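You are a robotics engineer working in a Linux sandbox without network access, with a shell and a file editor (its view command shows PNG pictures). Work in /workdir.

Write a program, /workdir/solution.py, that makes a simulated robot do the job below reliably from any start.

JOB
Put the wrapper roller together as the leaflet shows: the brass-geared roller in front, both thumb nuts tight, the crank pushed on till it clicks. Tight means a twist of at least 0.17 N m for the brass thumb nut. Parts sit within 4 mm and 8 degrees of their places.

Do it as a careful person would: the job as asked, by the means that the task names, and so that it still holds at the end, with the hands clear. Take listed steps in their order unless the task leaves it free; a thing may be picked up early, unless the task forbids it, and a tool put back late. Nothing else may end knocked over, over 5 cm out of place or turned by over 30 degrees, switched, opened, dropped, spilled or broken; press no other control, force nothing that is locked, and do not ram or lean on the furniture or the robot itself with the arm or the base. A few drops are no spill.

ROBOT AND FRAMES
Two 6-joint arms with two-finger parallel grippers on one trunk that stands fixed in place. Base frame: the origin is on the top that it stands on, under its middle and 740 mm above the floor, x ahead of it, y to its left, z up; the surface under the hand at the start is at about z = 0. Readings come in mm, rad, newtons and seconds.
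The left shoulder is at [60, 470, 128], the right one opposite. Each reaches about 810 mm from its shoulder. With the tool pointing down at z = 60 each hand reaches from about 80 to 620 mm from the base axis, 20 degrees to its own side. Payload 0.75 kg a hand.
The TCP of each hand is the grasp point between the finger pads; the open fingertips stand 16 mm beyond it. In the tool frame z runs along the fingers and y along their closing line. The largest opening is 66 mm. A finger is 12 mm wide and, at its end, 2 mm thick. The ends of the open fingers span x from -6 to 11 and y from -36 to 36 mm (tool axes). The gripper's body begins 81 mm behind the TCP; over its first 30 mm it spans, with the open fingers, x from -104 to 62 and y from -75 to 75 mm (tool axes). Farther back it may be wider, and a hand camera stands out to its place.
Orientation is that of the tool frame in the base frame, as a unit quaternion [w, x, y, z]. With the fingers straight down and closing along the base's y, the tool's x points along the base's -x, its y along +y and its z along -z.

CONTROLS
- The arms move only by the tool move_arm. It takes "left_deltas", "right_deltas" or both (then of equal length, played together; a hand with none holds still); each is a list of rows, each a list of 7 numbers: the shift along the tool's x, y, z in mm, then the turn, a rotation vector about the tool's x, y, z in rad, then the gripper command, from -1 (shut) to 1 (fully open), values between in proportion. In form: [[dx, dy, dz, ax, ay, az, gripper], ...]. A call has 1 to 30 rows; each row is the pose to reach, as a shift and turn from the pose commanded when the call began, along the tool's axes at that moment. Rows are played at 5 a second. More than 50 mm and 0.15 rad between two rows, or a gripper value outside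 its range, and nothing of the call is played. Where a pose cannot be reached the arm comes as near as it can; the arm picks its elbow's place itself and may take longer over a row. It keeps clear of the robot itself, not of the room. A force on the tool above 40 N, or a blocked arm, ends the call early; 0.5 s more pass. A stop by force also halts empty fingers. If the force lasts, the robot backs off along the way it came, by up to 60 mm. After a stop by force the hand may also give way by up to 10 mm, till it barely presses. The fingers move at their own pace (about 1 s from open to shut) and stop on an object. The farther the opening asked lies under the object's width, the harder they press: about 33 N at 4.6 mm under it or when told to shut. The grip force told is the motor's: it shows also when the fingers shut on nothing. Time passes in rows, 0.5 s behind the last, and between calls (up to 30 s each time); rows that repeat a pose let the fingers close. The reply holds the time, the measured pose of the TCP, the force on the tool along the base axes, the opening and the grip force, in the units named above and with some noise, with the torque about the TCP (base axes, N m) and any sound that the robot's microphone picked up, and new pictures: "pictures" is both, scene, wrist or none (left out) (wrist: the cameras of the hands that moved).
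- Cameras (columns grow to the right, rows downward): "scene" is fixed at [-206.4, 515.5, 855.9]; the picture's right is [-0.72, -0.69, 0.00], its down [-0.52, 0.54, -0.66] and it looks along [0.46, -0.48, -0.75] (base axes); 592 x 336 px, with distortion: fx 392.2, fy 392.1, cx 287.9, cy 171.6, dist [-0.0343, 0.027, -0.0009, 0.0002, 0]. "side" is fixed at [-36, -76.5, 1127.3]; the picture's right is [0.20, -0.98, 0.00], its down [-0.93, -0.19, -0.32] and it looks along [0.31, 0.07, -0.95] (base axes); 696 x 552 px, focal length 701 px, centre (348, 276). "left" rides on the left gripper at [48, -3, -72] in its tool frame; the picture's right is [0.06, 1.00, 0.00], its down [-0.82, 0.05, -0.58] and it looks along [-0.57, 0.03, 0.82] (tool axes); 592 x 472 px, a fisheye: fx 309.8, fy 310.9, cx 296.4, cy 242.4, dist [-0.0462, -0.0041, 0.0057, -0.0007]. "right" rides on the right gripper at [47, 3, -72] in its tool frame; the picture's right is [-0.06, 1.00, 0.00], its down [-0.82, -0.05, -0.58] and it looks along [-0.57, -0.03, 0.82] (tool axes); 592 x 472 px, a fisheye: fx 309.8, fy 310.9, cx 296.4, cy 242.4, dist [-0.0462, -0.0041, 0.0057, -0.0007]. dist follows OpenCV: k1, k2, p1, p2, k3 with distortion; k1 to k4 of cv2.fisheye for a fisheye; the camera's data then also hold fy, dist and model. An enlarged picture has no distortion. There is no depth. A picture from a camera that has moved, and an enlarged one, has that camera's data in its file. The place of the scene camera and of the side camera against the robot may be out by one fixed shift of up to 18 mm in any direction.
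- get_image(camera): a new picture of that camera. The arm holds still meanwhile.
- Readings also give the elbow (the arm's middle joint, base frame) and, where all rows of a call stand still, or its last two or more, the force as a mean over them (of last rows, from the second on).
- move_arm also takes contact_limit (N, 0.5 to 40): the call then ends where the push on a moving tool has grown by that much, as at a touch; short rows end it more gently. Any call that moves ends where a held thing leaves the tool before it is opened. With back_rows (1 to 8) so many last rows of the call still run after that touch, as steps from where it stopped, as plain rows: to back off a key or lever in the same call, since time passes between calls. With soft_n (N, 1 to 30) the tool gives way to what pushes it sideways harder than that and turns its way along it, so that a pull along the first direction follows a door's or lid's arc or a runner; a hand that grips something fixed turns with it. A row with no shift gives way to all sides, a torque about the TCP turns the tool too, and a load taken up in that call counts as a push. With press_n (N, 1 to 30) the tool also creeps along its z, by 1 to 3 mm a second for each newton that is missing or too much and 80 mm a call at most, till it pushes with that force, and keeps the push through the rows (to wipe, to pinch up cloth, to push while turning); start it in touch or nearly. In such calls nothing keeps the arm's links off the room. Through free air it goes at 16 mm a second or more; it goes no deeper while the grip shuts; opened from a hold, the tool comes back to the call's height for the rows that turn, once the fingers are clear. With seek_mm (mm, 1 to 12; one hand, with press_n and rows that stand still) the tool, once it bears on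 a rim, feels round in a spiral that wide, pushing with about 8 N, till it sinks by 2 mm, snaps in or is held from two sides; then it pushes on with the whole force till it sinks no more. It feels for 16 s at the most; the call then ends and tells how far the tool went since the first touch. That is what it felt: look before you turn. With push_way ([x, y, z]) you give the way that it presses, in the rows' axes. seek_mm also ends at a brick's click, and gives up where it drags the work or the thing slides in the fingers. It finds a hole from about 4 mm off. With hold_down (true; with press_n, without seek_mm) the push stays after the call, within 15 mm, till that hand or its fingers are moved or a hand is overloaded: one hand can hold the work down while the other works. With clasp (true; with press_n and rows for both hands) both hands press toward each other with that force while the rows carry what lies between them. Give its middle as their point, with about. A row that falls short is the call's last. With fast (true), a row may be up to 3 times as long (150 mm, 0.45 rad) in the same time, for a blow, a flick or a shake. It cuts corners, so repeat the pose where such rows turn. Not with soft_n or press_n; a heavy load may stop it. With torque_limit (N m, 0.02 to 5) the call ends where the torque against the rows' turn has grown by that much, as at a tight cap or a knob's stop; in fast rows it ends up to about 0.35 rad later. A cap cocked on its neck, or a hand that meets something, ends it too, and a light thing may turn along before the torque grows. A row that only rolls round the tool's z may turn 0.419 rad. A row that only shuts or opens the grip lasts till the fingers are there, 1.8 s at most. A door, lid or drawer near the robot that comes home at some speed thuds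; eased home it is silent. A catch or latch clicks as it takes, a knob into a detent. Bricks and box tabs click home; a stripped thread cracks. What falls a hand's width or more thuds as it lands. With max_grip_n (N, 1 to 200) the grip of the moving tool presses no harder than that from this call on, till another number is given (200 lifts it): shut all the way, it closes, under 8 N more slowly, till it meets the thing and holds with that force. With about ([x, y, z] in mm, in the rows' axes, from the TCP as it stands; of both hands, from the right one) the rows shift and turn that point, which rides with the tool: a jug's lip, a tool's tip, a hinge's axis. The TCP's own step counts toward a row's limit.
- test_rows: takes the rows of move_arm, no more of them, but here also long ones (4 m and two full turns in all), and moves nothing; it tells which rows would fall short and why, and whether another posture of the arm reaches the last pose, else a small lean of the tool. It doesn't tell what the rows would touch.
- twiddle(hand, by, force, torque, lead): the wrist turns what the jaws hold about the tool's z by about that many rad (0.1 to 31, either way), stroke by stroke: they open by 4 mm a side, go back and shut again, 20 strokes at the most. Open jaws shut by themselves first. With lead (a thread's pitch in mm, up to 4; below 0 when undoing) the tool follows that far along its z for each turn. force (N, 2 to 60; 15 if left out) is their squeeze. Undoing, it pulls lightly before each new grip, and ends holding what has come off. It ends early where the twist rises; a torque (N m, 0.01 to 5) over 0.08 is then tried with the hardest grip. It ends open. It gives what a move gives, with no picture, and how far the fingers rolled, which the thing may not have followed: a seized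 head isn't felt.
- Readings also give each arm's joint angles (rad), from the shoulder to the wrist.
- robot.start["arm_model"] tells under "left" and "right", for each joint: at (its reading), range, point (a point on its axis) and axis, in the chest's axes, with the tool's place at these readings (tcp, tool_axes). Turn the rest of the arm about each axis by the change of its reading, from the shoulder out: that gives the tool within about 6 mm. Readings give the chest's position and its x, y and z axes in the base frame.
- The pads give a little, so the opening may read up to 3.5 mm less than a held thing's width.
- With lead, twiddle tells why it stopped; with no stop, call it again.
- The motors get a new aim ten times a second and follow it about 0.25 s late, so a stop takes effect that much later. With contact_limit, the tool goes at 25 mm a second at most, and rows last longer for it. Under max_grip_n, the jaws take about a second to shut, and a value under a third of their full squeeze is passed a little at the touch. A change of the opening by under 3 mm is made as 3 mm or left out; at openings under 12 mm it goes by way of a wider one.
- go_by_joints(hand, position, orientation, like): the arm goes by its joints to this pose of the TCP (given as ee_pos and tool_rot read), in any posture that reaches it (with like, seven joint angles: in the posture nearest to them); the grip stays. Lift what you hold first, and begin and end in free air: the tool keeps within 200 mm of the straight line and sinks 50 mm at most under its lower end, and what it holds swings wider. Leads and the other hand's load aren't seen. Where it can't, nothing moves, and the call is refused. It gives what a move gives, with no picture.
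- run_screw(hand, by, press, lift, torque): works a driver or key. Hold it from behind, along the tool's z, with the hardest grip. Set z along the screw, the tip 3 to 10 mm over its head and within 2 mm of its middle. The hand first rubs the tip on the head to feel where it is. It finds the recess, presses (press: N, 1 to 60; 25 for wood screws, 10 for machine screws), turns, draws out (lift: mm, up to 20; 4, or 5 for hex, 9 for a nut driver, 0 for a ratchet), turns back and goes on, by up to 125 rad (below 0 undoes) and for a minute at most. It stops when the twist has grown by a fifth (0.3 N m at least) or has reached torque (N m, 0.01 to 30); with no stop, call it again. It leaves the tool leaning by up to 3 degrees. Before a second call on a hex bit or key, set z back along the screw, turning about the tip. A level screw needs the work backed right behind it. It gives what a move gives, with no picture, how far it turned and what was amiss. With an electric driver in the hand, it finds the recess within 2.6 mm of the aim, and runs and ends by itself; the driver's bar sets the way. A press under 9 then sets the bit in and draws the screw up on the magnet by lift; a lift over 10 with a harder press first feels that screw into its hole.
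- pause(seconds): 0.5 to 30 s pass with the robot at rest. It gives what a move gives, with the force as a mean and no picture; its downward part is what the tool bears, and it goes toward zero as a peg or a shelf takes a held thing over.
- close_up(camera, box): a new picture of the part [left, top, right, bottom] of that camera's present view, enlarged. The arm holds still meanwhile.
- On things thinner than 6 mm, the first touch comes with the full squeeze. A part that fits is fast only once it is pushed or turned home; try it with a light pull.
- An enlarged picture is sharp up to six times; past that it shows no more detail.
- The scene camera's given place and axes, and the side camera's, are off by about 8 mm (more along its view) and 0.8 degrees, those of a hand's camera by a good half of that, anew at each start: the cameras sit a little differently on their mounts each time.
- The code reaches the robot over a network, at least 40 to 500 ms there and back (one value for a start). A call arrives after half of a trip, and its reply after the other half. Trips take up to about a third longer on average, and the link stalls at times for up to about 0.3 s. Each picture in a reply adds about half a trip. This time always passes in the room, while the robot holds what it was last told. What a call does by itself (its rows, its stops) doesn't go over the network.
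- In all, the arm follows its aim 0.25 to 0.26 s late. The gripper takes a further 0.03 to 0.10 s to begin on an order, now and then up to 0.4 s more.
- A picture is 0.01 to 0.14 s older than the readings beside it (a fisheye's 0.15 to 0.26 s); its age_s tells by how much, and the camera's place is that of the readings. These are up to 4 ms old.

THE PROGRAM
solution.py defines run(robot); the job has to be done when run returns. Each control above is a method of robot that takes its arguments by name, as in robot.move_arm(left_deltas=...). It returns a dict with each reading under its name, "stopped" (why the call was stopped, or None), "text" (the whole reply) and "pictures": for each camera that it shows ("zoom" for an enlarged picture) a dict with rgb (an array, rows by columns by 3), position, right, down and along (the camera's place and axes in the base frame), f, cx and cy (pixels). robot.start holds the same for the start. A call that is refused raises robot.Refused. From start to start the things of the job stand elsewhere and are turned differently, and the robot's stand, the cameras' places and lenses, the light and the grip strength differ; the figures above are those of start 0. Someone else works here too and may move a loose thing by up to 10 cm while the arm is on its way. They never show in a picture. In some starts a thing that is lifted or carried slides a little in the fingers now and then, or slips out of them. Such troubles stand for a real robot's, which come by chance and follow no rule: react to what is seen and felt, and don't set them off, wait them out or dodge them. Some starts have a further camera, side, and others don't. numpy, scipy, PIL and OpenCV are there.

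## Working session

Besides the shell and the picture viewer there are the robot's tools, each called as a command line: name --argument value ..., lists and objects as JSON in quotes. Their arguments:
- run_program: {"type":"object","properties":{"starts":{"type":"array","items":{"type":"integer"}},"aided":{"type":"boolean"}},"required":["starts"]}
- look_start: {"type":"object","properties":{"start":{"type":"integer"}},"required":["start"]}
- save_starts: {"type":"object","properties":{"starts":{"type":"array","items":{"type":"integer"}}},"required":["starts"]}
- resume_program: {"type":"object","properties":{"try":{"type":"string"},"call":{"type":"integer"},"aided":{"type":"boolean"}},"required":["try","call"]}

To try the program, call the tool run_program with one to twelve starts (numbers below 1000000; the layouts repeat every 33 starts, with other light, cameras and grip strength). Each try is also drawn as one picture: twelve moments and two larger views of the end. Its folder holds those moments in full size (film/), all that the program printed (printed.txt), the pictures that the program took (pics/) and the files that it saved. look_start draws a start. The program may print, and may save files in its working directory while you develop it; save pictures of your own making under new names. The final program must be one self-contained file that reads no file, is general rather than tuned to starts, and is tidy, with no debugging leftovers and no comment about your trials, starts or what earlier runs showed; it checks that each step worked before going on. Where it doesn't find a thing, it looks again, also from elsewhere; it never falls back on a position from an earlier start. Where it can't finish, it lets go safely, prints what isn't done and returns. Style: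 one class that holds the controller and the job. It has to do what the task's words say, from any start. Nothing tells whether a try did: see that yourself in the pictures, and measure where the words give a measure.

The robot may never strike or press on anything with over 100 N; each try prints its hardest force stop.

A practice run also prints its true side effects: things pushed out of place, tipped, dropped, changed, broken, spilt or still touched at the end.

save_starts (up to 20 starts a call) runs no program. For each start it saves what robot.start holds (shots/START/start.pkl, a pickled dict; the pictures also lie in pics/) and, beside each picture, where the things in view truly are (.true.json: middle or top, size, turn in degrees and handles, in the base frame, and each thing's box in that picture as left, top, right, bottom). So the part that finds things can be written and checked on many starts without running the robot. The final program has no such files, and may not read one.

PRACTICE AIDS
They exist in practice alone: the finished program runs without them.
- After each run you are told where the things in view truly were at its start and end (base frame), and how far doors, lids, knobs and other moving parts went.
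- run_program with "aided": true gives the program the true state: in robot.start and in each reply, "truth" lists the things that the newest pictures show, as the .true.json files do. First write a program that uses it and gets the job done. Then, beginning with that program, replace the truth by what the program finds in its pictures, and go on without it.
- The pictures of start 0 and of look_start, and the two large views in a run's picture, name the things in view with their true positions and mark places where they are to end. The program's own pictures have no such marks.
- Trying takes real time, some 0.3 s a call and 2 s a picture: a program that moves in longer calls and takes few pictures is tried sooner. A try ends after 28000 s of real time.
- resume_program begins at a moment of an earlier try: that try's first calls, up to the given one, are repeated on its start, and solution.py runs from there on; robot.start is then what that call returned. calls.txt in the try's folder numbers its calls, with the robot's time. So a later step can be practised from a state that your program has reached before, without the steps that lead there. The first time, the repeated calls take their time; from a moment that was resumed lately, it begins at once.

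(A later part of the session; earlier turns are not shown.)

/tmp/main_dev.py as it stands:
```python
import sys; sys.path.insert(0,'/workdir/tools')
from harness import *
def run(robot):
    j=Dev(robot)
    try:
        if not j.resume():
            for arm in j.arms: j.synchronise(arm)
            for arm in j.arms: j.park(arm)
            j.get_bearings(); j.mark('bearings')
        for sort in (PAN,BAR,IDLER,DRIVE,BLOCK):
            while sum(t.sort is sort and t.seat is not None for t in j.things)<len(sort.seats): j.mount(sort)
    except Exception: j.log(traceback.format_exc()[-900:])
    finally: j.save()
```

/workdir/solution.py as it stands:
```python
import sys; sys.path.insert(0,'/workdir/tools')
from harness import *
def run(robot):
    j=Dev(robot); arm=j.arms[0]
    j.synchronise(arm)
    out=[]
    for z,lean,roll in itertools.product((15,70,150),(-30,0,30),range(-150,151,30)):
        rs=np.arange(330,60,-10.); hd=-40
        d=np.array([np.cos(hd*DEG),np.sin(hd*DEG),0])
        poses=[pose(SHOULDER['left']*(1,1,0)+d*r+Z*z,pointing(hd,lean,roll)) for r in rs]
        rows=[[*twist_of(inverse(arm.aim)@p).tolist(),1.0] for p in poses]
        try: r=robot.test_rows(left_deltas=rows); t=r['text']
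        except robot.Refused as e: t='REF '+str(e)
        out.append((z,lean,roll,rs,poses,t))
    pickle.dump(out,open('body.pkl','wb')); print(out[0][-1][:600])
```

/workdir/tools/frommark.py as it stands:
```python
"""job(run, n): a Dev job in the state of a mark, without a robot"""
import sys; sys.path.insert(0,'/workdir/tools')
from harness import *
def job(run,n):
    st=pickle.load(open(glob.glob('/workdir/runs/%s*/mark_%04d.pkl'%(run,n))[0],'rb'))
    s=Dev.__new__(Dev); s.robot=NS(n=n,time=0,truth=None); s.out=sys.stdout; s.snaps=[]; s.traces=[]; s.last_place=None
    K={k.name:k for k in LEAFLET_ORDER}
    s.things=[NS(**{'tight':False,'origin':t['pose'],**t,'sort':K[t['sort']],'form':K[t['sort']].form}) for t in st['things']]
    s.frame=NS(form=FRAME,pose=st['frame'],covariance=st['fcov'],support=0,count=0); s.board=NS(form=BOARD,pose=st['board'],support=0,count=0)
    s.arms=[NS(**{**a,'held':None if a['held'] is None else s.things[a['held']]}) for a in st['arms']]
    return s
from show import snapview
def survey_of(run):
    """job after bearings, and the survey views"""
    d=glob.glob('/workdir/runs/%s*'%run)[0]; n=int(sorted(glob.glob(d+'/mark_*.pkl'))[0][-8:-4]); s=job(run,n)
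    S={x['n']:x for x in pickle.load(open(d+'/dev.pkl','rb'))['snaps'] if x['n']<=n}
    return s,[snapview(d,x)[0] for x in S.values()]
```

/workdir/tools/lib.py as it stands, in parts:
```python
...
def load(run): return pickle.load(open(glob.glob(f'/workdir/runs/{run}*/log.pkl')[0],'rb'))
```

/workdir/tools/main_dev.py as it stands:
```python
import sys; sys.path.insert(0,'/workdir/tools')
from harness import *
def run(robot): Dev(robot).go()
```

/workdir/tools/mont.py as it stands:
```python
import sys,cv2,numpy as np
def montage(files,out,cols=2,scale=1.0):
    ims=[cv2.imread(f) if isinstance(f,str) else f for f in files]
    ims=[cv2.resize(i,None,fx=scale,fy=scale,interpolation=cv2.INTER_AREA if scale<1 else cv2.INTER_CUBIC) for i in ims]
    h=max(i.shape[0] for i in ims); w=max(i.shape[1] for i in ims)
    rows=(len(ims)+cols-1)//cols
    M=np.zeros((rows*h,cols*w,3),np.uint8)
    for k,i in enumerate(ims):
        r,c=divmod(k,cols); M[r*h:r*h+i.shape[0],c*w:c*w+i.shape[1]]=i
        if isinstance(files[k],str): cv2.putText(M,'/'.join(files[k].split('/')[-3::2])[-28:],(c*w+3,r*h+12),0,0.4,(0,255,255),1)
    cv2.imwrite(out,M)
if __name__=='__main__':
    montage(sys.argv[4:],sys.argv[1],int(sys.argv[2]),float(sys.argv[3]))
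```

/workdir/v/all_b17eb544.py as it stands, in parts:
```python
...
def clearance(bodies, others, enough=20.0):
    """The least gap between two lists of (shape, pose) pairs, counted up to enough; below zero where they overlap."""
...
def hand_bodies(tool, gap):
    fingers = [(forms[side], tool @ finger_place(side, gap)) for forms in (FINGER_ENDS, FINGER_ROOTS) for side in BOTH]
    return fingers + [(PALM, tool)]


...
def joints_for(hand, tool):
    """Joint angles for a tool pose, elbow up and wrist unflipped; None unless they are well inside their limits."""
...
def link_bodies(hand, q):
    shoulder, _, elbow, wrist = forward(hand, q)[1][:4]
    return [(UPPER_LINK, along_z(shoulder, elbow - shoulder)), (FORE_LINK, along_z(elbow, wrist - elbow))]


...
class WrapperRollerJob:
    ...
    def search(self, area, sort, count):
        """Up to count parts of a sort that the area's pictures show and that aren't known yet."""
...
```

run_program --starts '[4]' --aided true

```text
start 4: the program ran to its end; ended at 16 s after 100 calls; force stops 0; side effects: none; picture: runs/037_start4/film.png
truly, at the start (base frame, mm): steel flour pan middle [262.0, 386.0, 18.0], turned 109.0 degrees; white wiper bar middle [515.0, -290.0, 23.0], turned -90.0 degrees; drive roller middle [490.0, 281.0, 25.0], turned 0.0 degrees; blue bearing block middle [132.0, 184.0, 15.0], turned 50.0 degrees; white wiper bar middle [470.0, -290.0, 23.0], turned -90.0 degrees; idler roller middle [420.0, 292.0, 25.0], turned 0.0 degrees; blue bearing block middle [238.0, 39.0, 23.0], turned 166.0 degrees; yellow hopper middle [243.0, -422.0, 26.0], turned 97.0 degrees; grey gear guard middle [375.0, -195.0, 58.0], turned -90.0 degrees; brass thumb nut middle [275.0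, -129.0, 17.0], turned -13.0 degrees; brass thumb nut middle [269.0, -204.0, 17.0], turned 75.0 degrees; crank middle [400.0, -317.0, 19.0], turned 0.0 degrees; delivery label middle [295.0, -650.0, 75.0], turned -90.0 degrees; label feeder middle [321.0, -650.0, 38.0], turned -90.0 degrees; red roller frame middle [415.0, 14.0, 77.0], turned -90.0 degrees; prawn dumpling pack middle [125.0, -665.0, 20.0], turned -87.0 degrees
truly, at the end (base frame, mm): steel flour pan middle [262.0, 386.0, 18.0], turned 109.0 degrees; white wiper bar middle [515.0, -290.0, 23.0], turned -90.0 degrees; drive roller middle [490.0, 281.0, 25.0], turned 0.0 degrees; blue bearing block middle [132.0, 184.0, 15.0], turned 50.0 degrees; white wiper bar middle [470.0, -290.0, 23.0], turned -90.0 degrees; idler roller middle [420.0, 292.0, 25.0], turned 0.0 degrees; blue bearing block middle [238.0, 39.0, 23.0], turned 166.0 degrees; yellow hopper middle [243.0, -422.0, 26.0], turned 97.0 degrees; grey gear guard middle [375.0, -195.0, 58.0], turned -90.0 degrees; brass thumb nut middle [275.0, -129.0, 17.0], turned -13.0 degrees; brass thumb nut middle [269.0, -204.0, 17.0], turned 75.0 degrees; crank middle [400.0, -317.0, 19.0], turned 0.0 degrees; delivery label middle [295.0, -650.0, 75.0], turned -90.0 degrees; label feeder middle [321.0, -650.0, 38.0], turned -90.0 degrees; red roller frame middle [415.0, 14.0, 77.0], turned -90.0 degrees; prawn dumpling pack middle [125.0, -665.0, 20.0], turned -87.0 degrees
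left hand would fall short: row 22, 23, 24, 25, 26, 27 (row 22: the arm would meet the robot's body; short by 11.0 mm and 0.0 rad; no clear posture reaches the last pose from here)
```

```bash
cd /workdir && cp tools/main_dev.py solution.py && python3 - <<'E'
import sys,re; sys.path.insert(0,'tools')
from lib import *
D=pickle.load(open('runs/037_start4/body.pkl','rb'))
for z,lean,roll,rs,poses,t in D:
    m=re.search(r'fall short: row (\d+).*?\(row \d+: ([^;]*)',t)
    if not m: print(z,lean,roll,t[:40]); continue
    k=int(m.group(1))-1
    lo,hi=JOINT_LOW.copy(),JOINT_HIGH.copy(); JOINT_LOW[:]=-9; JOINT_HIGH[:]=9
    q=joints_for('left',poses[k]); JOINT_LOW[:],JOINT_HIGH[:]=lo,hi
    if q is None: continue
    hb=hand_bodies(poses[k],66)
    if abs(roll) in (0,60,90,120,150) and roll>=0 or roll==-90: print(z,lean,roll,rs[k],m.group(2)[8:30],np.round(q[1:],2),'foot %.0f upper %.0f'%(clearance(hb,[FIXTURES[1]],60),clearance(hb,link_bodies('left',q)[:1],60)))
E
```

```text
15 -30 -90 150.0 would meet the robot's [ 0.03  2.46 -0.    1.18  1.57] foot 1 upper 60
15 -30 0 110.0 would meet the robot's [-0.08  2.6   0.    1.14 -0.  ] foot -3 upper 48
15 -30 60 140.0 would meet the robot's [ 0.    2.5   0.    1.17 -1.05] foot -5 upper 52
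15 -30 90 150.0 would meet the robot's [ 0.03  2.46 -0.    1.18 -1.57] foot 2 upper 60
15 -30 120 140.0 would meet the robot's [ 0.    2.5   0.    1.17 -2.09] foot 2 upper 50
15 -30 150 330.0 at its end (1 is at th [ 0.47  1.74  0.    1.45 -2.62] foot 60 upper 60
15 0 -90 170.0 would meet the robot's [-0.32  2.7  -0.    0.76  1.57] foot 11 upper 51
15 0 0 130.0 would meet the robot's [-0.49  2.82 -0.    0.81  0.  ] foot -12 upper 47
15 0 60 170.0 would meet the robot's [-0.32  2.7  -0.    0.76 -1.05] foot 9 upper 50
15 0 90 170.0 would meet the robot's [-0.32  2.7  -0.    0.76 -1.57] foot 10 upper 51
15 0 120 170.0 would meet the robot's [-0.32  2.7  -0.    0.76 -2.09] foot 14 upper 50
15 0 150 330.0 at its end (1 is at th [ 0.16  2.14 -0.    0.84 -2.62] foot 60 upper 60
15 30 -90 230.0 would meet the robot's [-0.35  2.86  0.    0.11  1.57] foot 15 upper 36
15 30 0 210.0 would meet the robot's [-0.44  2.92  0.    0.14 -0.  ] foot -2 upper 26
15 30 60 220.0 would meet the robot's [-0.39  2.89  0.    0.12 -1.05] foot -0 upper 23
15 30 90 220.0 would meet the robot's [-0.39  2.89  0.    0.12 -1.57] foot 7 upper 33
15 30 120 220.0 would meet the robot's [-0.39  2.89  0.    0.12 -2.09] foot -3 upper 25
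15 30 150 330.0 at its end (1 is at th [-0.02  2.53 -0.    0.11 -2.62] foot 57 upper 60
70 -30 -90 150.0 would meet the robot's [-0.14  2.4  -0.    1.41  1.57] foot 26 upper 57
70 -30 0 120.0 would meet the robot's [-0.23  2.49 -0.    1.41 -0.  ] foot 15 upper 48
70 -30 60 150.0 would meet the robot's [-0.14  2.4  -0.    1.41 -1.05] foot 24 upper 47
70 -30 90 150.0 would meet the robot's [-0.14  2.4  -0.    1.41 -1.57] foot 30 upper 57
70 -30 120 140.0 would meet the robot's [-0.17  2.43  0.    1.4  -2.09] foot 26 upper 40
70 -30 150 330.0 at its end (1 is at th [ 0.38  1.69  0.    1.6  -2.62] foot 60 upper 60
70 0 -90 160.0 would meet the robot's [-0.53  2.62 -0.    1.06  1.57] foot 5 upper 44
70 0 0 120.0 would meet the robot's [-0.72  2.71 -0.    1.15  0.  ] foot -22 upper 27
70 0 60 160.0 would meet the robot's [-0.53  2.62 -0.    1.06 -1.05] foot 11 upper 41
70 0 90 160.0 would meet the robot's [-0.53  2.62 -0.    1.06 -1.57] foot 5 upper 44
70 0 120 150.0 would meet the robot's [-0.58  2.64  0.    1.08 -2.09] foot 4 upper 34
70 0 150 330.0 at its end (1 is at th [ 0.05  2.07 -0.    1.03 -2.62] foot 60 upper 60
70 30 -90 180.0 would meet the robot's [-0.88  2.87  0.    0.63  1.57] foot -16 upper 49
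70 30 0 150.0 would meet the robot's [-1.1   2.92  0.    0.8  -0.  ] foot -36 upper 34
70 30 60 190.0 would meet the robot's [-0.82  2.85  0.    0.59 -1.05] foot -2 upper 40
70 30 90 180.0 would meet the robot's [-0.88  2.87  0.    0.63 -1.57] foot -16 upper 49
70 30 120 190.0 would meet the robot's [-0.82  2.85  0.    0.59 -2.09] foot -2 upper 40
70 30 150 330.0 at its end (1 is at th [-0.2   2.46 -0.    0.36 -2.62] foot 57 upper 60
150 -30 -150 every row is in reach
150 -30 -120 every row is in reach
150 -30 -90 every row is in reach
150 -30 -60 every row is in reach
150 -30 -30 every row is in reach
150 -30 0 every row is in reach
150 -30 30 every row is in reach
150 -30 60 every row is in reach
150 -30 90 every row is in reach
150 -30 120 every row is in reach
150 -30 150 330.0 at its end (1 is at th [ 0.28  1.55  0.    1.83 -2.62] foot 60 upper 60
150 0 -150 every row is in reach
150 0 -120 every row is in reach
150 0 -90 every row is in reach
150 0 -60 every row is in reach
150 0 -30 every row is in reach
150 0 0 every row is in reach
150 0 30 every row is in reach
150 0 60 every row is in reach
150 0 90 every row is in reach
150 0 120 every row is in reach
150 0 150 330.0 at its end (1 is at th [-0.06  1.91 -0.    1.3  -2.62] foot 60 upper 60
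150 30 -90 70.0 would meet the robot's [-1.26  2.67  0.    2.25 -1.57] foot -43 upper -35
150 30 0 70.0 would meet the robot's [-1.26  2.67  0.    2.25 -3.14] foot -16 upper -13
150 30 30 every row is in reach
150 30 60 70.0 would meet the robot's [-1.26  2.67  0.    2.25  2.09] foot -42 upper -39
150 30 90 70.0 would meet the robot's [-1.26  2.67  0.    2.25  1.57] foot -43 upper -35
150 30 120 80.0 would meet the robot's [-1.31  2.68  0.    2.29  1.05] foot -37 upper -41
150 30 150 330.0 at its end (1 is at th [-0.36  2.3  -0.    0.68 -2.62] foot 60 upper 60
```

```bash
cd /workdir && for r in 11 15; do echo == $r; grep -v "candidate\|study\|frame 0\|ODD" runs/036_start$r/log.txt | awk '/PLAN pan/{p=1} /MARK step bar/{exit} p' | cut -c1-200; done
```

```text
== 11
  29   50 PLAN pan [220.9 353.7 6.6 -1.9 -3.3 57.5] left 1.51 open 26 to [418.7 1.7 20.7 -0.0 -0.0 -179.9] 3 16
  33   72   seen [-1.7 -1.2 -1.4 -2.4 -3.2 0.8]
  35   76     step 11.00 [-0.69 0.52 0.60] [-0.04 0.31 0.00] [0.80 -0.80 3.60]
  36   77     step -0.18 [-0.68 0.53 0.72] [0.28 0.04 0.04] [-0.40 -0.40 3.90]
  36   77   at grasp [0.8 0.2 -0.6 0.1 0.2 0.1]
  37   79   shut [0.5 1.3 0.2 -0.2 0.0 -0.2] 2.50
  38   80 MARK step pan
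  38   80 DELIVER pan left 0.52 to [418.6 1.6 20.7 -0.0 -0.0 -179.9] 3 16
  40   92   lookout 35 1.79
  45  103   hold [-0.9 0.4 0.8 -1.3 1.9 0.8] 2.10 at [0.1 -1.6 132.1 2.9 2.2 179.0] T[0, -3, 132] yaw 90 tilt 1 frame [415.0, 14.0] -90
  48  110   align 9.74 0.77
  51  111   hold [-0.3 -0.1 0.3 0.0 -0.0 -0.2] 2.10 at [0.3 -0.7 142.1 0.1 0.1 -179.7] T[0, -2, 143] yaw 91 tilt 1 frame [415.0, 14.0] -90
  52  115   align 0.98 0.96
  53  116     step 91.99 [0.15 -0.66 1.95] [0.31 0.12 0.00] [9.00 -14.60 2.20]
  54  117     step 83.99 [0.36 -0.59 5.98] [0.31 0.56 0.00] [8.50 -12.90 4.20]
  55  118     step 75.99 [0.30 -0.06 6.10] [0.19 1.06 -0.00] [8.20 -11.70 4.20]
  56  120     step 67.99 [0.63 -0.31 6.98] [-0.01 1.20 -0.00] [8.80 -10.70 3.60]
  57  121     step 59.99 [0.65 -0.18 7.04] [-0.38 1.46 -0.00] [8.80 -10.80 3.10]
  58  122     step 51.99 [0.33 0.44 7.73] [-0.78 1.65 -0.00] [1.20 -1.40 2.60]
  59  123     step 51.99 [-0.43 1.72 5.41] [-1.07 1.42 -0.00] [-4.30 6.50 -1.70]
  60  125     step 43.99 [0.37 0.68 0.18] [-0.98 0.50 -0.00] [0.40 -1.20 2.20]
  61  126     step 35.99 [0.43 0.36 -0.16] [-1.23 0.11 -0.00] [1.60 -2.40 2.20]
  62  127     step 27.99 [0.44 0.26 0.43] [-1.49 -0.11 -0.00] [0.70 -1.90 1.80]
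  63  128     step 19.99 [0.25 0.63 -0.04] [-1.78 -0.29 -0.00] [1.70 -1.80 1.50]
  64  129     step 11.99 [0.42 0.19 0.65] [-1.98 -0.68 -0.00] [0.60 -0.70 0.70]
  65  130     step 3.99 [0.26 0.27 0.17] [-2.29 -0.86 -0.00] [0.60 -1.70 1.80]
  66  132     step 0.34 [0.27 0.30 0.65] [-2.51 -1.10 -0.00] [0.40 -0.10 2.10]
  69  133   hold [0.4 0.8 0.1 0.1 10.1 -0.8] 2.10 at [-0.2 -1.3 48.4 1.0 -15.5 -178.6] T[0, -1, 49] yaw 90 tilt 11 frame [415.0, 14.0] -90
  70  137   align 7.02 0.65
  73  138   hold [-1.7 -1.0 0.6 1.0 1.0 1.2] 2.10 at [-0.2 -0.2 42.7 -1.3 1.8 178.5] T[0, 0, 43] yaw 90 tilt 1 frame [415.0, 14.0] -90
  76  145   align 2.23 0.68
  77  146     step 4.03 [0.64 -0.25 2.72] [-0.15 0.19 -0.00] [4.20 -5.90 -0.20]
  78  148     step -0.97 [0.70 -0.57 4.32] [-0.50 0.30 -0.00] [4.40 -6.60 1.00]
  79  149     step -3.82 [0.87 -0.56 4.25] [-0.87 0.62 -0.01] [9.90 -15.30 -0.80]
  79  149   short 0.43 T[1, 0, 35] yaw 91 tilt 1 frame [415.0, 14.0] -90
  86  157   left at pan free 0.94 [2.2 1.1 20.7 9.6 4.7 -178.8] seat 0.94 169 [1.0 1.1 22.5 2.7 1.1 -179.0] T[1, 1, 34] yaw 91 tilt 3 frame [415.0, 14.0] -90
== 15
  29   47 PLAN pan [255.6 291.6 8.0 -1.6 0.4 167.1] left 2.11 open 26 to [365.0 -50.4 20.7 0.0 0.0 0.1] 3 16
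  33   72   seen [1.9 -2.0 -0.5 -0.1 -0.7 -0.3]
  35   76     step 11.01 [-0.13 -0.27 -0.72] [0.04 0.24 0.09] [0.70 -2.30 3.60]
  36   77     step 1.08 [0.80 0.29 -0.88] [0.13 0.48 0.18] [-0.60 -1.10 2.40]
  36   77   at grasp [-0.1 -0.7 -0.1 -0.1 -0.3 -0.3]
  37   78   shut [-0.5 -0.7 0.4 0.0 -0.2 -0.1] 2.20
  38   80 MARK step pan
  38   80 DELIVER pan left 0.68 to [365.0 -50.4 20.7 0.0 0.0 0.1] 3 16
  41   94   lookout 22 2.28
  46  105   hold [-2.5 -1.3 0.2 -0.5 1.2 -0.3] 2.20 at [-1.0 1.5 130.9 2.9 0.3 0.6] T[-1, 2, 130] yaw -90 tilt 2 frame [365.0, -36.0] -90
  50  113   align 12.70 1.22
  53  114   hold [-0.2 0.5 -0.7 0.9 0.1 -1.4] 2.20 at [-0.3 -0.3 143.1 -0.2 1.3 0.8] T[0, 0, 142] yaw -91 tilt 1 frame [365.0, -36.0] -90
  56  120   align 2.41 0.90
  57  122     step 92.00 [-0.04 -1.92 0.11] [0.04 -0.32 0.00] [3.50 -6.00 1.80]
  58  123     step 84.00 [-0.67 -2.01 5.59] [0.03 0.70 -0.00] [7.30 -14.00 4.00]
  59  124     step 76.00 [-0.74 -1.37 11.59] [0.34 1.80 -0.00] [4.70 -10.90 5.10]
  60  125     step 76.00 [-0.69 -1.07 11.17] [0.57 2.77 -0.00] [5.40 -12.60 5.00]
  61  127     step 76.00 [0.59 0.75 3.52] [0.53 3.35 -0.00] [-6.00 9.00 0.10]
  62  128     step 68.00 [0.41 0.40 0.06] [0.60 2.82 -0.00] [0.30 -1.60 1.80]
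  63  129     step 60.00 [1.80 0.03 -0.19] [0.89 2.30 -0.00] [0.60 -1.40 2.30]
  64  130     step 52.00 [1.62 0.70 0.57] [0.50 1.94 -0.00] [1.70 -1.00 2.60]
  65  132     step 44.00 [2.67 -0.27 1.14] [0.22 1.18 -0.00] [1.40 -1.40 2.20]
  66  133     step 36.00 [1.22 -0.24 1.31] [-0.56 0.87 -0.00] [1.10 -0.60 2.80]
  67  134     step 28.00 [1.35 -0.62 1.28] [-0.60 0.49 -0.00] [0.60 -0.50 2.80]
  68  135     step 20.00 [1.88 -0.49 -0.11] [-0.74 0.34 -0.00] [0.20 -1.00 2.00]
  69  136     step 12.00 [2.04 -1.02 0.64] [-1.12 0.07 -0.00] [-0.30 -0.90 1.90]
  70  137     step 4.00 [1.58 -0.49 0.36] [-1.56 0.02 -0.00] [0.40 -0.60 4.00]
  71  138     step 0.14 [1.83 -1.05 2.39] [-1.75 -0.28 -0.00] [0.80 -0.60 4.80]
  72  139     step -1.89 [1.75 -1.31 3.23] [-2.09 -0.28 -0.00] [0.50 -1.60 4.60]
  73  140     step -3.39 [1.74 -1.17 3.82] [-2.38 -0.13 -0.00] [4.00 -7.30 1.30]
  76  142   hold [2.4 -0.5 -0.7 -0.5 -4.9 1.1] 2.20 at [1.4 -0.6 40.1 -4.9 -1.0 -0.8] T[2, -1, 40] yaw -91 tilt 6 frame [365.0, -36.0] -90
  79  148   align 3.92 0.68
  80  149     step 4.14 [0.30 0.46 -1.13] [-0.11 0.23 -0.00] [2.60 -5.60 2.20]
  81  150     step 1.61 [0.20 1.55 0.71] [-0.36 0.18 -0.00] [-2.80 6.90 0.40]
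  82  152     step -0.22 [0.77 0.28 2.46] [-0.58 -0.42 0.00] [-4.50 8.30 -0.40]
  83  153     step -1.97 [0.91 0.06 4.29] [-1.04 -0.43 -0.00] [2.50 -1.50 0.40]
  84  154     step -3.79 [1.03 -0.15 6.02] [-1.56 -0.36 -0.00] [0.70 -2.00 1.40]
  85  155     step -5.51 [0.84 -0.52 5.92] [-2.12 -0.22 -0.00] [3.90 -8.50 2.50]
  85  155   short 0.41 T[2, -1, 35] yaw -90 tilt 2 frame [365.0, -36.0] -90
  92  163   left at pan free 0.77 [0.0 -1.4 25.1 1.5 -3.7 1.8] seat 0.93 166 [2.0 -1.4 21.8 -0.1 -1.6 -0.7] T[2, -2, 34] yaw -90 tilt 3 frame [365.0, -36.0] -90
```

```bash
cd /workdir && for r in 9 14 5 10; do echo == $r; grep -v "candidate\|study\|frame 0\|ODD\|step \|seen\|grasp\|shut" runs/036_start$r/log.txt | awk '/PLAN pan/{p=1} /PLAN bar/{exit} p' | cut -c1-170 | head -16; done
```

```text
== 9
  29   48 PLAN pan [273.6 329.1 8.2 -0.2 -0.7 124.8] left 1.54 open 26 to [413.5 -0.7 20.7 0.0 0.0 179.6] 3 16
  38   80 stopped left stopped in row 5 (left hand): the held thing left the tool; the commanded pose is now the measured one
  38   80 TROUBLE the left arm was stopped: stopped in row 5 (left hand): the held thing left the tool; the commanded pose is now the measured one
  44   91 PLAN pan [270.7 335.2 7.3 0.3 2.7 124.4] left 1.58 open 26 to [413.6 -2.4 20.7 0.0 0.0 -0.5] 3 16
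  53  108 DELIVER pan left 0.55 to [413.4 -2.8 20.7 0.0 0.0 -0.5] 3 16
  56  125   lookout 39 1.79
  61  136   hold [0.4 -1.1 -1.4 -1.2 -2.4 0.5] 2.30 at [-0.3 -3.7 136.5 2.3 1.5 -0.8] T[0, -5, 136] yaw -90 tilt 2 frame [415.0, 14.0] -90
  63  141   align 5.20 1.06
  66  142   hold [0.1 -0.1 -0.2 -0.6 0.3 0.0] 2.30 at [0.3 -0.7 141.1 -0.4 0.6 0.0] T[0, -2, 141] yaw -89 tilt 1 frame [415.0, 14.0] -90
  68  146   align 1.26 0.69
  89  168   hold [-3.4 2.2 2.3 0.3 14.8 -0.6] 2.30 at [0.6 -1.6 52.5 -15.1 -0.8 0.3] T[1, -1, 52] yaw -90 tilt 16 frame [415.0, 14.0] -90
  92  175   align 10.64 1.19
  95  176   hold [0.5 0.3 3.5 4.0 -3.0 0.7] 2.30 at [-1.0 0.4 38.6 3.3 -3.7 -1.4] T[0, 1, 41] yaw -90 tilt 1 frame [415.0, 14.0] -90
  97  181   align 6.39 1.04
 100  182   hold [3.3 3.0 9.4 6.1 1.2 -2.0] 2.30 at [-1.1 -1.2 36.8 -1.0 -6.3 0.9] T[1, 0, 43] yaw -89 tilt 4 frame [415.0, 14.0] -90
 100  182 TROUBLE a pose is out of reach of the left arm
== 14
  29   42 PLAN pan [293.1 387.2 8.4 -0.2 -1.1 39.4] left 1.56 open 26 to [412.6 -2.5 20.7 0.0 0.0 179.4] 3 16
  38   71 DELIVER pan left 0.57 to [412.5 -2.8 20.7 0.0 0.0 179.4] 3 16
  41   84   lookout 39 1.79
  46   95   hold [-2.4 0.4 -0.2 -1.5 2.3 1.1] 2.20 at [1.2 0.7 135.0 3.3 3.4 178.9] T[2, -1, 135] yaw 90 tilt 2 frame [415.0, 14.0] -90
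  47   97   align 7.78 0.91
  50   98   hold [0.6 -0.1 -0.0 -0.1 -0.1 -0.4] 2.20 at [0.4 -0.5 140.4 -0.1 0.0 -179.5] T[0, -2, 141] yaw 91 tilt 1 frame [415.0, 14.0] -90
  52  102   align 2.07 1.00
  68  115   hold [-0.9 1.3 0.1 0.9 12.4 -0.0] 2.20 at [-2.2 -1.2 50.2 2.4 -19.6 -178.8] T[-1, -1, 50] yaw 90 tilt 13 frame [415.0, 14.0] -90
  69  118   align 9.15 1.22
  72  119   hold [-0.8 -1.5 1.3 0.3 0.1 0.4] 2.20 at [1.8 0.1 37.7 -0.3 0.1 179.6] T[2, 0, 39] yaw 90 tilt 1 frame [415.0, 14.0] -90
  74  123   align 5.32 0.72
  77  124   hold [-1.9 -0.1 0.5 0.2 0.9 0.9] 2.20 at [-1.2 0.4 40.3 0.2 1.6 178.8] T[0, 0, 41] yaw 91 tilt 1 frame [415.0, 14.0] -90
  78  127   align 3.23 0.37
  80  128   short -1.67 T[1, -1, 34] yaw 91 tilt 3 frame [415.0, 14.0] -90
  81  130 TROUBLE a pose is out of reach of the left arm
  82  132 PLAN pan [413.6 -2.7 22.3 -0.4 0.2 179.3] right 1.38 open 26 to [412.9 -2.8 20.7 0.0 0.0 179.2] 3 16
== 5
  29   39 PLAN pan [274.5 271.2 7.7 -1.3 -0.8 104.0] left 1.49 open 26 to [415.9 1.1 20.7 -0.0 -0.0 -179.9] 3 16
  38   67 DELIVER pan left 0.56 to [416.1 1.0 20.7 -0.0 -0.0 -179.9] 3 16
  40   76   lookout 38 1.76
  45   86   hold [-0.2 0.3 -1.0 -0.7 -0.1 0.4] 2.10 at [2.6 -0.1 134.6 3.0 -0.5 179.8] T[2, -2, 135] yaw -90 tilt 1 frame [415.0, 14.0] -90
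  47   90   align 6.79 1.11
  50   91   hold [0.0 0.0 0.7 -0.6 0.3 0.0] 2.10 at [-0.1 -0.2 142.1 -0.5 -0.4 -180.0] T[-1, -2, 143] yaw -90 tilt 1 frame [415.0, 14.0] -90
  51   93   align 0.40 0.92
  70  108   hold [-2.7 0.8 1.1 0.7 12.5 -0.5] 2.10 at [0.5 -2.0 51.2 2.3 -20.4 -178.6] T[1, -1, 51] yaw -90 tilt 14 frame [415.0, 14.0] -90
  72  112   align 9.19 1.04
  75  114   hold [-0.5 0.1 2.1 1.9 0.9 -0.1] 2.10 at [-0.6 0.1 41.4 -3.0 1.3 179.7] T[0, 0, 41] yaw -90 tilt 1 frame [415.0, 14.0] -90
  77  117   align 3.51 0.97
  79  119   short -2.92 T[1, 0, 31] yaw -90 tilt 0 frame [415.0, 14.0] -90
  80  120 TROUBLE a pose is out of reach of the left arm
  81  121 PLAN pan [417.2 1.6 21.1 0.5 -0.1 -179.8] left 1.45 open 26 to [416.2 1.1 20.7 -0.0 -0.0 -179.9] 3 16
  91  140 DELIVER pan left 0.47 to [415.5 2.3 20.7 0.0 0.0 180.0] 3 16
  92  144   lookout 37 1.76
== 10
  29   43 PLAN pan [286.2 294.9 7.5 -1.9 -1.0 102.9] left 4.06 open 26 to [418.6 -48.0 20.7 -0.0 -0.0 -179.6] 6 16
  38   72 stopped left stopped in row 5 (left hand): the held thing left the tool; the commanded pose is now the measured one
  38   72 TROUBLE the left arm was stopped: stopped in row 5 (left hand): the held thing left the tool; the commanded pose is now the measured one
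  44   82 PLAN pan [286.7 298.5 7.1 1.1 3.5 101.3] left 4.00 open 26 to [418.2 -49.3 20.7 0.0 0.0 0.3] 6 16
  54  100 DELIVER pan left 3.36 to [418.8 -49.7 20.7 0.0 0.0 0.2] 6 16
  57  118   lookout 44 1.68
  62  128   hold [-0.3 1.0 0.8 0.7 0.5 -0.2] 2.30 at [2.4 -3.5 133.2 -0.1 0.2 0.2] T[3, -4, 132] yaw -90 tilt 1 frame [415.0, -36.0] -90
  65  134   align 10.07 1.11
  68  135   hold [-1.9 -0.4 -0.1 -1.4 1.9 0.3] 2.30 at [-1.0 0.6 140.9 -1.8 1.5 -0.5] T[-1, -1, 140] yaw -90 tilt 2 frame [415.0, -36.0] -90
  71  140   align 2.58 0.60
  90  157   hold [-0.6 0.6 0.2 0.2 12.6 -0.3] 2.30 at [0.5 -1.8 49.7 -13.1 -0.5 0.5] T[1, -1, 50] yaw -90 tilt 14 frame [415.0, -36.0] -90
  90  157 TROUBLE a pose is out of reach of the left arm
  92  164 DELIVER pan left 1.98 to [282.8 2.4 8.0 -0.0 -0.0 -179.6] 0 16
  97  190   lookout 30 0.75
 101  196   hold [-2.3 -1.2 0.2 -0.3 0.8 -0.1] 2.30 at [-135.5 47.3 37.2 0.1 1.9 -179.6] T[-133, 49, 37] yaw 90 tilt 1 frame [415.0, -36.0] -90
 102  198   align 4.11 0.79
```

```bash
cd /workdir && W=170 tools/lg 036_start10 545 625 | grep -v "study\|ODD\|step\|roll" | head -40
```

```text
 548  924   short 0.83 T[0, -90, 142] yaw -64 tilt 0 T[-134, 2, 18] yaw 37 tilt 0 frame [415.0, -36.0] -90
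 554  930 PLAN nut [283.7 -47.2 7.4 1.3 -0.1 60.0] left 3.00 open 47 to [417.9 41.9 139.1 0.0 0.0 120.2] 0 37
 559  946   seen [-0.2 0.4 0.4 -1.0 0.2 -0.3]
 567  957   at grasp [0.8 0.2 -0.2 -0.0 -0.0 0.3]
 568  958   shut [-0.5 0.7 2.5 -0.1 -0.3 0.1] 22.60
 569  960 DELIVER nut left 1.44 to [418.2 41.9 139.1 0.0 0.0 120.2] 0 37
 573  978 TROUBLE a pose is out of reach of the left arm
 573  978 DELIVER nut left 1.45 to [418.2 41.9 139.1 0.0 0.0 120.2] 0 37
 574  980 TROUBLE a pose is out of reach of the left arm
 574  980 DELIVER nut left 1.45 to [418.2 41.9 139.1 0.0 0.0 120.2] 0 37
 575  981 TROUBLE a pose is out of reach of the left arm
 575  981 DELIVER nut left 1.45 to [418.2 41.9 139.1 0.0 0.0 120.2] 0 37
 576  982 TROUBLE a pose is out of reach of the left arm
 576  982 DELIVER nut left 3.49 to [283.1 -47.6 8.0 0.0 0.0 30.4] 0 37
 580 1000   lookout 55 2.89
 585 1009   hold [-0.4 0.0 0.4 -0.3 0.3 -0.1] 22.60 at [-130.9 0.7 33.0 -0.5 0.8 30.7] T[0, -90, 142] yaw -64 tilt 0 T[-130, 1, 34] yaw 9 tilt 1 frame [415.0, -36.0] -90
 587 1013   align 5.86 1.23
 590 1014   hold [0.1 0.0 -0.1 0.0 0.0 -0.1] 22.60 at [-134.9 0.6 39.2 -0.2 0.3 30.1] T[0, -90, 142] yaw -64 tilt 0 T[-134, 1, 40] yaw 8 tilt 1 frame [415.0, -36.0] -90
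 592 1018   align 2.40 0.82
 597 1023   short 0.43 T[0, -90, 142] yaw -64 tilt 0 T[-134, 3, 17] yaw 8 tilt 1 frame [415.0, -36.0] -90
 604 1029 PLAN nut [284.4 -45.8 7.1 2.3 -2.0 27.4] left 3.10 open 47 to [418.2 41.1 139.1 0.0 0.0 90.1] 0 37
 610 1047   seen [-0.8 0.9 1.5 -1.8 3.4 0.1]
 616 1056   at grasp [-0.1 1.2 -0.8 -0.2 0.0 -0.1]
 617 1057   shut [-0.5 0.8 0.1 -0.2 0.1 -0.0] 22.20
 618 1059 DELIVER nut left 1.29 to [417.9 41.1 139.1 0.0 0.0 90.2] 0 37
 619 1064 TROUBLE a pose is out of reach of the left arm
 619 1064 DELIVER nut left 1.33 to [417.9 41.1 139.1 0.0 0.0 90.2] 0 37
 620 1065 TROUBLE a pose is out of reach of the left arm
 620 1065 DELIVER nut left 1.33 to [417.9 41.1 139.1 0.0 0.0 90.2] 0 37
 621 1066 TROUBLE a pose is out of reach of the left arm
 621 1066 DELIVER nut left 1.33 to [417.9 41.1 139.1 0.0 0.0 90.2] 0 37
 622 1067 TROUBLE a pose is out of reach of the left arm
 622 1067 DELIVER nut left 2.71 to [283.1 -47.6 8.0 0.0 0.0 30.4] 0 37
 623 1074   lookout 46 2.82
```

```bash
cd /workdir && for r in 1 3 4 5 6 9 10 11 12 13 14 15; do python3 - $r <<'E'
import sys,re
r=sys.argv[1]; L=open(f'runs/036_start{r}/log.txt').read().split('\n')
last=''; 
for i,l in enumerate(L):
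    if ' PLAN ' in l: last=l
    if 'TROUBLE' in l and ('left the' in l):
        nxt=[x for x in L[i+1:] if ' PLAN ' in x or 'TROUBLE' in x][:1]
        prev=[x for x in L[:i] if 'shut' in x or 'DELIVER' in x or 'lookout' in x or 'align' in x][-1]
        print(r,'|',last[:75].strip(),'|',prev[:20].strip(),'|',l[:10],re.findall(r'row \d+',l),'|',nxt[0][:70].strip() if nxt else '')
E
done; grep -h "  hold" runs/036_*/log.txt | python3 -c "
import sys,re,numpy as np
n=0
for l in sys.stdin:
    v=np.array(re.search(r'hold \[(.*?)\]',l).group(1).split(),float); n+=1
    if np.abs(v[:3]).max()>5 or np.abs(v[3:]).max()>7: print(l[:125].rstrip())
print(n)" | tail -45
```

```text
5 | 226  324 PLAN idler [419.7 287.0 24.8 0.8 -5.3 0.2] left 1.82 open 54 to [ | 237  346 DELIVER id |  238  348  ['row 5'] | 245  359 PLAN idler [417.3 286.9 25.4 0.5 -5.5 -0.8] left 1.82 open 5
5 | 699 1122 PLAN crank [372.6 -273.9 19.8 1.1 -89.7 -0.3] right 2.68 open 46 | 710 1143 DELIVER cr |  711 1146  ['row 12'] | 718 1160 PLAN crank [357.6 -167.8 19.5 6.5 -89.4 6.3] right 2.68 open
5 | 718 1160 PLAN crank [357.6 -167.8 19.5 6.5 -89.4 6.3] right 2.68 open 46 t | 726 1171 DELIVER cr |  728 1178  ['row 4'] | 786 1264 TROUBLE no crank was found
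6 | 29   44 PLAN pan [274.0 343.1 6.9 -0.6 0.0 54.1] left 1.79 open 26 to [42 | 38   73 DELIVER pa |   40   85  ['row 19'] | 97  179 TROUBLE no pan was found
9 | 29   48 PLAN pan [273.6 329.1 8.2 -0.2 -0.7 124.8] left 1.54 open 26 to [ | 37   77   shut [0. |   38   80  ['row 5'] | 44   91 PLAN pan [270.7 335.2 7.3 0.3 2.7 124.4] left 1.58 open 26 t
10 | 29   43 PLAN pan [286.2 294.9 7.5 -1.9 -1.0 102.9] left 4.06 open 26 to [ | 37   70   shut [0. |   38   72  ['row 5'] | 44   82 PLAN pan [286.7 298.5 7.1 1.1 3.5 101.3] left 4.00 open 26 t
11 | 414  835 PLAN nut [285.5 -110.2 8.1 -0.0 -0.1 -1.7] right 0.39 open 47 to | 422  853 DELIVER nu |  423  859  ['row 8'] | 430  873 PLAN nut [291.2 -48.7 8.5 0.1 0.1 0.2] left 0.65 open 47 to
13 | 322  477 PLAN nut [277.1 -136.3 8.0 0.3 -0.9 -1.5] right 0.61 open 47 to [ | 332  499 DELIVER nu |  333  500  ['row 1'] | 333  500 PLAN nut [289.2 -200.4 7.9 0.5 0.0 -0.4] right 0.59 open 47
15 | 218  388 PLAN drive roller [439.7 235.5 25.6 0.3 -5.8 0.1] left 3.25 open | 229  416 DELIVER dr |  230  419  ['row 5'] | 237  433 PLAN drive roller [440.7 234.8 25.2 0.7 -6.0 -0.2] left 3.25
  90  157   hold [-0.6 0.6 0.2 0.2 12.6 -0.3] 2.30 at [0.5 -1.8 49.7 -13.1 -0.5 0.5] T[1, -1, 50] yaw -90 tilt 14 frame [415.
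  69  133   hold [0.4 0.8 0.1 0.1 10.1 -0.8] 2.10 at [-0.2 -1.3 48.4 1.0 -15.5 -178.6] T[0, -1, 49] yaw 90 tilt 11 frame [415
  71  120   hold [-4.3 -0.2 2.3 1.2 9.9 0.5] 2.30 at [-1.1 -2.1 48.7 -9.8 -1.5 -1.6] T[-1, -1, 48] yaw 89 tilt 10 frame [415.
  68  115   hold [-0.9 1.3 0.1 0.9 12.4 -0.0] 2.20 at [-2.2 -1.2 50.2 2.4 -19.6 -178.8] T[-1, -1, 50] yaw 90 tilt 13 frame [4
 158  296   hold [1.3 -0.1 5.1 -0.4 0.1 0.0] 6.90 at [-37.9 3.4 130.4 -0.0 0.2 -0.0] T[38, -1, 105] yaw 90 tilt 0 T[-38, 2, 1
  70  108   hold [-2.7 0.8 1.1 0.7 12.5 -0.5] 2.10 at [0.5 -2.0 51.2 2.3 -20.4 -178.6] T[1, -1, 51] yaw -90 tilt 14 frame [41
 119  173   hold [-0.7 0.9 1.2 2.1 10.5 -0.5] 2.10 at [-0.7 -0.8 49.0 4.1 -16.8 -178.9] T[0, 0, 49] yaw -90 tilt 12 frame [41
  89  168   hold [-3.4 2.2 2.3 0.3 14.8 -0.6] 2.30 at [0.6 -1.6 52.5 -15.1 -0.8 0.3] T[1, -1, 52] yaw -90 tilt 16 frame [415.
 100  182   hold [3.3 3.0 9.4 6.1 1.2 -2.0] 2.30 at [-1.1 -1.2 36.8 -1.0 -6.3 0.9] T[1, 0, 43] yaw -89 tilt 4 frame [415.0, 1
 109  213   hold [-4.1 -5.3 -11.3 -8.7 2.0 0.8] 2.30 at [-130.2 54.8 45.5 -2.4 8.7 1.0] T[-130, 54, 45] yaw -89 tilt 9 frame
 172  309   hold [-2.1 0.2 1.5 -0.7 14.3 -0.6] 2.30 at [-0.1 0.7 50.8 14.4 -1.5 0.8] T[0, 1, 50] yaw -90 tilt 14 frame [415.0
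228
```

```bash
cd /workdir && grep -h "TROUBLE" runs/036_*/log.txt | sed 's/.*TROUBLE//' | cut -c1-70 | sed 's/row [0-9]*//' | sort | uniq -c | sort -rn; grep "  seen" runs/036_*/log.txt | python3 -c "
import sys,re,numpy as np
for l in sys.stdin:
    v=np.array(re.search(r'seen \[(.*?)\]',l).group(1).split(),float)
    if np.abs(v[:3]).max()>5 or np.abs(v[3:]).max()>7: print(l[:125].rstrip())
"; grep "not where" runs/036_*/log.txt; W=170 tools/lg 036_start3 560 900 | grep -v "study\|ODD\|step\|roll\|seen\|grasp" | awk '/PLAN crank/{p=1} p' | head -24 | cut -c1-150
```

```text
     20  no pan was found
     13  a pose is out of reach of the left arm
      9  the fingers did not get round the pan
      9  no crank was found
      7  no hand can take the nut
      5  the crank could not be brought in line
      4  the left arm was stopped: stopped in  (left hand): the held thin
      3  the right arm was stopped: stopped in  (right hand): the held th
      2  the fingers did not shut on the pan
      1  the right arm was stopped: stopped in  (right hand): the held t
      1  the nut is not where it was
      1  the left arm was stopped: stopped in  (left hand): the held thi
      1  the crank did not go in
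      1  a pose is out of reach of the right arm
runs/036_start13/log.txt: 337  512 TROUBLE the nut is not where it was
 686 1152 PLAN crank [379.4 -273.4 20.4 0.9 -89.3 -0.1] right 2.77 open 46 to [406.6 -101.7 98.0 0.3 -45.0 0.8] 0 36
 696 1170   shut [-0.3 0.2 1.2 -0.0 -0.2 -0.7] 21.10
 697 1172 DELIVER crank right 2.36 to [406.5 -101.4 98.0 0.3 -45.0 0.8] 0 36
 698 1176   lookout 28 1.52
 703 1185   hold [-1.1 0.1 1.0 -0.3 -0.8 0.8] 21.10 at [3.7 -169.4 75.4 -1.0 -43.8 -0.2] T[6, -170, 76] yaw 0 tilt 89 frame [414.0, 15.0] -90
 710 1196   align 4.87 3.81
 713 1197   hold [0.1 0.0 -0.1 0.1 -0.2 -0.0] 21.10 at [6.3 -171.1 80.5 0.4 -45.8 -0.1] T[8, -172, 81] yaw 1 tilt 90 frame [414.0, 15.0] -90
 720 1208   align 3.17 5.51
 720 1208 TROUBLE the crank could not be brought in line
 722 1211 DELIVER crank right 2.24 to [406.9 -101.2 98.0 0.3 -45.0 0.8] 0 36
 725 1223   lookout 28 1.52
 730 1232   hold [-0.2 -0.0 0.2 -0.2 0.4 0.2] 21.10 at [8.3 -172.2 79.5 -0.1 -45.6 0.2] T[11, -173, 80] yaw 1 tilt 90 frame [414.0, 15.0] -90
 737 1243   align 3.91 4.80
 737 1243 TROUBLE the crank could not be brought in line
 738 1244 DELIVER crank right 2.09 to [407.2 -101.1 98.0 0.4 -45.0 0.9] 0 36
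 739 1245   lookout 28 1.52
 743 1248   hold [0.4 -0.1 -0.6 0.7 -0.7 -0.0] 21.10 at [9.0 -169.6 80.6 0.1 -46.6 -1.2] T[11, -170, 81] yaw 1 tilt 90 frame [414.0, 15.0] -90
 750 1259   align 6.12 6.12
 753 1260   hold [-0.2 0.1 0.4 -0.2 0.2 -0.0] 21.10 at [7.6 -168.8 82.0 0.5 -45.8 0.0] T[10, -169, 82] yaw 2 tilt 90 frame [414.0, 15.0] -90
 760 1271   align 5.98 6.25
 763 1272   hold [0.3 -0.0 -0.5 0.3 -0.5 -0.1] 21.10 at [8.4 -169.9 81.9 0.6 -46.2 -0.7] T[11, -170, 82] yaw 2 tilt 90 frame [414.0, 15.0] -90
 770 1284   align 6.07 7.03
 770 1284 TROUBLE the crank could not be brought in line
 772 1286 DELIVER crank right 2.55 to [407.5 -101.0 98.0 0.4 -45.0 1.0] 0 36
```

```bash
cd /workdir && python3 - <<'E'
import sys; sys.path.insert(0,'tools')
from frommark import *
S=pickle.load(open('runs/036_start3/dev.pkl','rb'))['traces']
for t in S:
    if 697<=t['n']<=721 and t['hand']=='right': print(t['n'],np.round(t['goal'],2),np.round((t['q']-t['goal'])*1000), np.round(t['sag']*1000),t['ways'],t['force'])
E
grep -h "DELIVER crank\|PLAN crank" runs/036_start{1,3,12,11,15}/log.txt | cut -c1-150 | awk '{k=$3} k!=p{print} {p=k}'; grep -n ODD runs/036_start3/log.txt | tail -3 | cut -c1-250
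```

```text
697 [ 0.28  0.11  2.11  0.63  0.91 -1.6 ] [ 1. -3.  1. -2.  8. -5.] [  1. -17.  15. -10.  -9.  14.] [-1. -1. -1. -1.  1.  1.] [-1.1, 0.6, -6.2]
698 [ 0.45  0.76  1.04  0.82  1.84 -0.89] [  5.  12. -17.  -6.   5.  16.] [  1. -15.  14.  -8. -15.  14.] [ 1.  1. -1.  1.  1.  1.] [-11.7, -6.0, -1.6]
704 [ 0.45  0.76  1.04  0.81  1.84 -0.9 ] [  2.   2. -12.  -7.   0.   1.] [ -2. -21.  15.  -5. -17.   6.] [ 1.  1. -1.  1.  1.  1.] [-4.9, -2.6, -0.7]
705 [ 0.45  0.76  1.04  0.81  1.84 -0.9 ] [  1.   0. -10.  -2.   5.   1.] [ -3. -22.  15.   0. -18.   5.] [ 1.  1. -1.  1.  1.  1.] [-11.1, -5.7, -0.8]
706 [ 0.45  0.76  1.04  0.81  1.84 -0.9 ] [  0.  -2. -11.  -0.   0.   6.] [ -3. -23.  15.   1. -20.   4.] [ 1.  1. -1.  1.  1.  1.] [-12.6, -6.1, -1.7]
707 [ 0.45  0.76  1.04  0.81  1.84 -0.9 ] [  0.   1. -12.  -2.   4.   2.] [ -3. -22.  15.   1. -20.   1.] [ 1.  1. -1.  1.  1.  1.] [-13.0, -5.6, -1.3]
708 [ 0.45  0.76  1.04  0.81  1.84 -0.9 ] [  1.   1. -14.   3.   6.  -1.] [ -4. -22.  15.   2. -22.   0.] [ 1.  1. -1.  1.  1.  1.] [-11.9, -6.6, -1.2]
709 [ 0.45  0.76  1.04  0.81  1.84 -0.9 ] [  0.   1. -12.  -2.  -6.  -5.] [ -4. -23.  15.   1. -25.   0.] [ 1.  1. -1.  1.  1.  1.] [-6.6, -4.3, -0.8]
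710 [ 0.45  0.76  1.04  0.81  1.84 -0.9 ] [ 0. -4. -6. -2. -4. -3.] [ -4. -24.  15.   2. -22.   3.] [ 1.  1. -1.  1.  1.  1.] [-11.5, -5.9, -1.4]
714 [ 0.45  0.76  1.04  0.8   1.85 -0.9 ] [  1.   1. -14.   2.   2.   2.] [ -4. -22.  15.   3. -20.   4.] [ 1.  1. -1.  1.  1.  1.] [-12.4, -5.3, -1.3]
715 [ 0.45  0.76  1.04  0.8   1.85 -0.9 ] [  1.   4. -23.  -2.   3.   9.] [ -5. -23.  15.   2. -21.   2.] [ 1.  1. -1.  1.  1.  1.] [-12.4, -6.6, -0.5]
716 [ 0.45  0.76  1.04  0.8   1.85 -0.9 ] [  0.  -1. -14.   4.  -0.  -1.] [ -5. -25.  15.   2. -23.  -2.] [ 1.  1. -1.  1.  1.  1.] [-11.2, -5.5, -1.4]
717 [ 0.45  0.76  1.04  0.8   1.85 -0.9 ] [ -1.   3. -22.  -3.  -0.  -3.] [ -5. -25.  15.   0. -23.  -2.] [ 1.  1. -1.  1.  1.  1.] [-12.1, -6.5, -1.3]
718 [ 0.45  0.76  1.04  0.8   1.85 -0.9 ] [ -1.   2. -23.  -1.   3.   4.] [ -5. -26.  15.   2. -23.  -1.] [ 1.  1. -1.  1.  1.  1.] [-11.9, -7.0, -2.2]
719 [ 0.45  0.76  1.04  0.8   1.85 -0.9 ] [ -0.  -4. -14.   1.  -5.  -5.] [ -5. -27.  15.   2. -24.  -3.] [ 1.  1. -1.  1.  1.  1.] [-5.7, -3.0, -0.8]
720 [ 0.45  0.76  1.04  0.8   1.85 -0.9 ] [ -1.  -4. -11.  -1.  -2.  -1.] [ -5. -25.  15.   2. -22.  -0.] [ 1.  1. -1.  1.  1.  1.] [-11.2, -6.4, -1.3]
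721 [ 0.45  0.75  1.06  0.82  1.83 -0.89] [  2.   2. -20.  -0.  -1.  -1.] [ -4. -23.  15.   2. -21.  -0.] [-1. -1.  1.  1. -1.  1.] [12.6, 6.4, -1.1]
 631 1052 PLAN crank [375.4 -274.9 19.9 0.9 -89.4 -0.7] right 2.73 open 46 to [402.9 -104.0 98.0 -0.0 -45.0 -0.1] 0 36
 641 1072 DELIVER crank right 2.20 to [403.0 -103.7 98.0 -0.0 -45.0 -0.1] 0 36
 686 1152 PLAN crank [379.4 -273.4 20.4 0.9 -89.3 -0.1] right 2.77 open 46 to [406.6 -101.7 98.0 0.3 -45.0 0.8] 0 36
 697 1172 DELIVER crank right 2.36 to [406.5 -101.4 98.0 0.3 -45.0 0.8] 0 36
 831 1384 PLAN crank [283.4 0.7 18.2 -45.8 -82.6 -46.5] right 3.12 open 46 to [407.5 -100.4 98.0 0.3 -45.0 0.7] 0 36
 842 1402 DELIVER crank right 2.61 to [407.7 -100.3 98.0 0.3 -45.0 0.8] 0 36
 815 1322 PLAN crank [374.0 -272.7 19.8 -0.0 -89.5 0.3] right 2.59 open 46 to [402.6 -101.6 98.0 -0.0 -45.0 -0.1] 0 36
 824 1336 DELIVER crank right 1.90 to [402.2 -101.5 98.0 -0.1 -45.0 -0.1] 0 36
 652 1324 PLAN crank [375.1 -273.5 20.4 1.2 -89.2 -0.4] right 2.54 open 46 to [402.9 -102.0 98.0 0.1 -45.0 0.2] 0 36
 661 1346 DELIVER crank right 2.48 to [402.6 -101.7 98.0 0.1 -45.0 0.1] 0 36
 768 1450 PLAN crank [321.7 -325.5 19.1 0.1 -90.1 0.4] right 2.33 open 46 to [349.8 -154.1 98.0 0.0 -45.0 0.1] 0 36
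 778 1469 DELIVER crank right 2.21 to [349.6 -153.8 98.0 0.0 -45.0 0.0] 0 36
647: 928 1538 ODD move_arm ['heard: snap'] [('heard', 'snap')]
```

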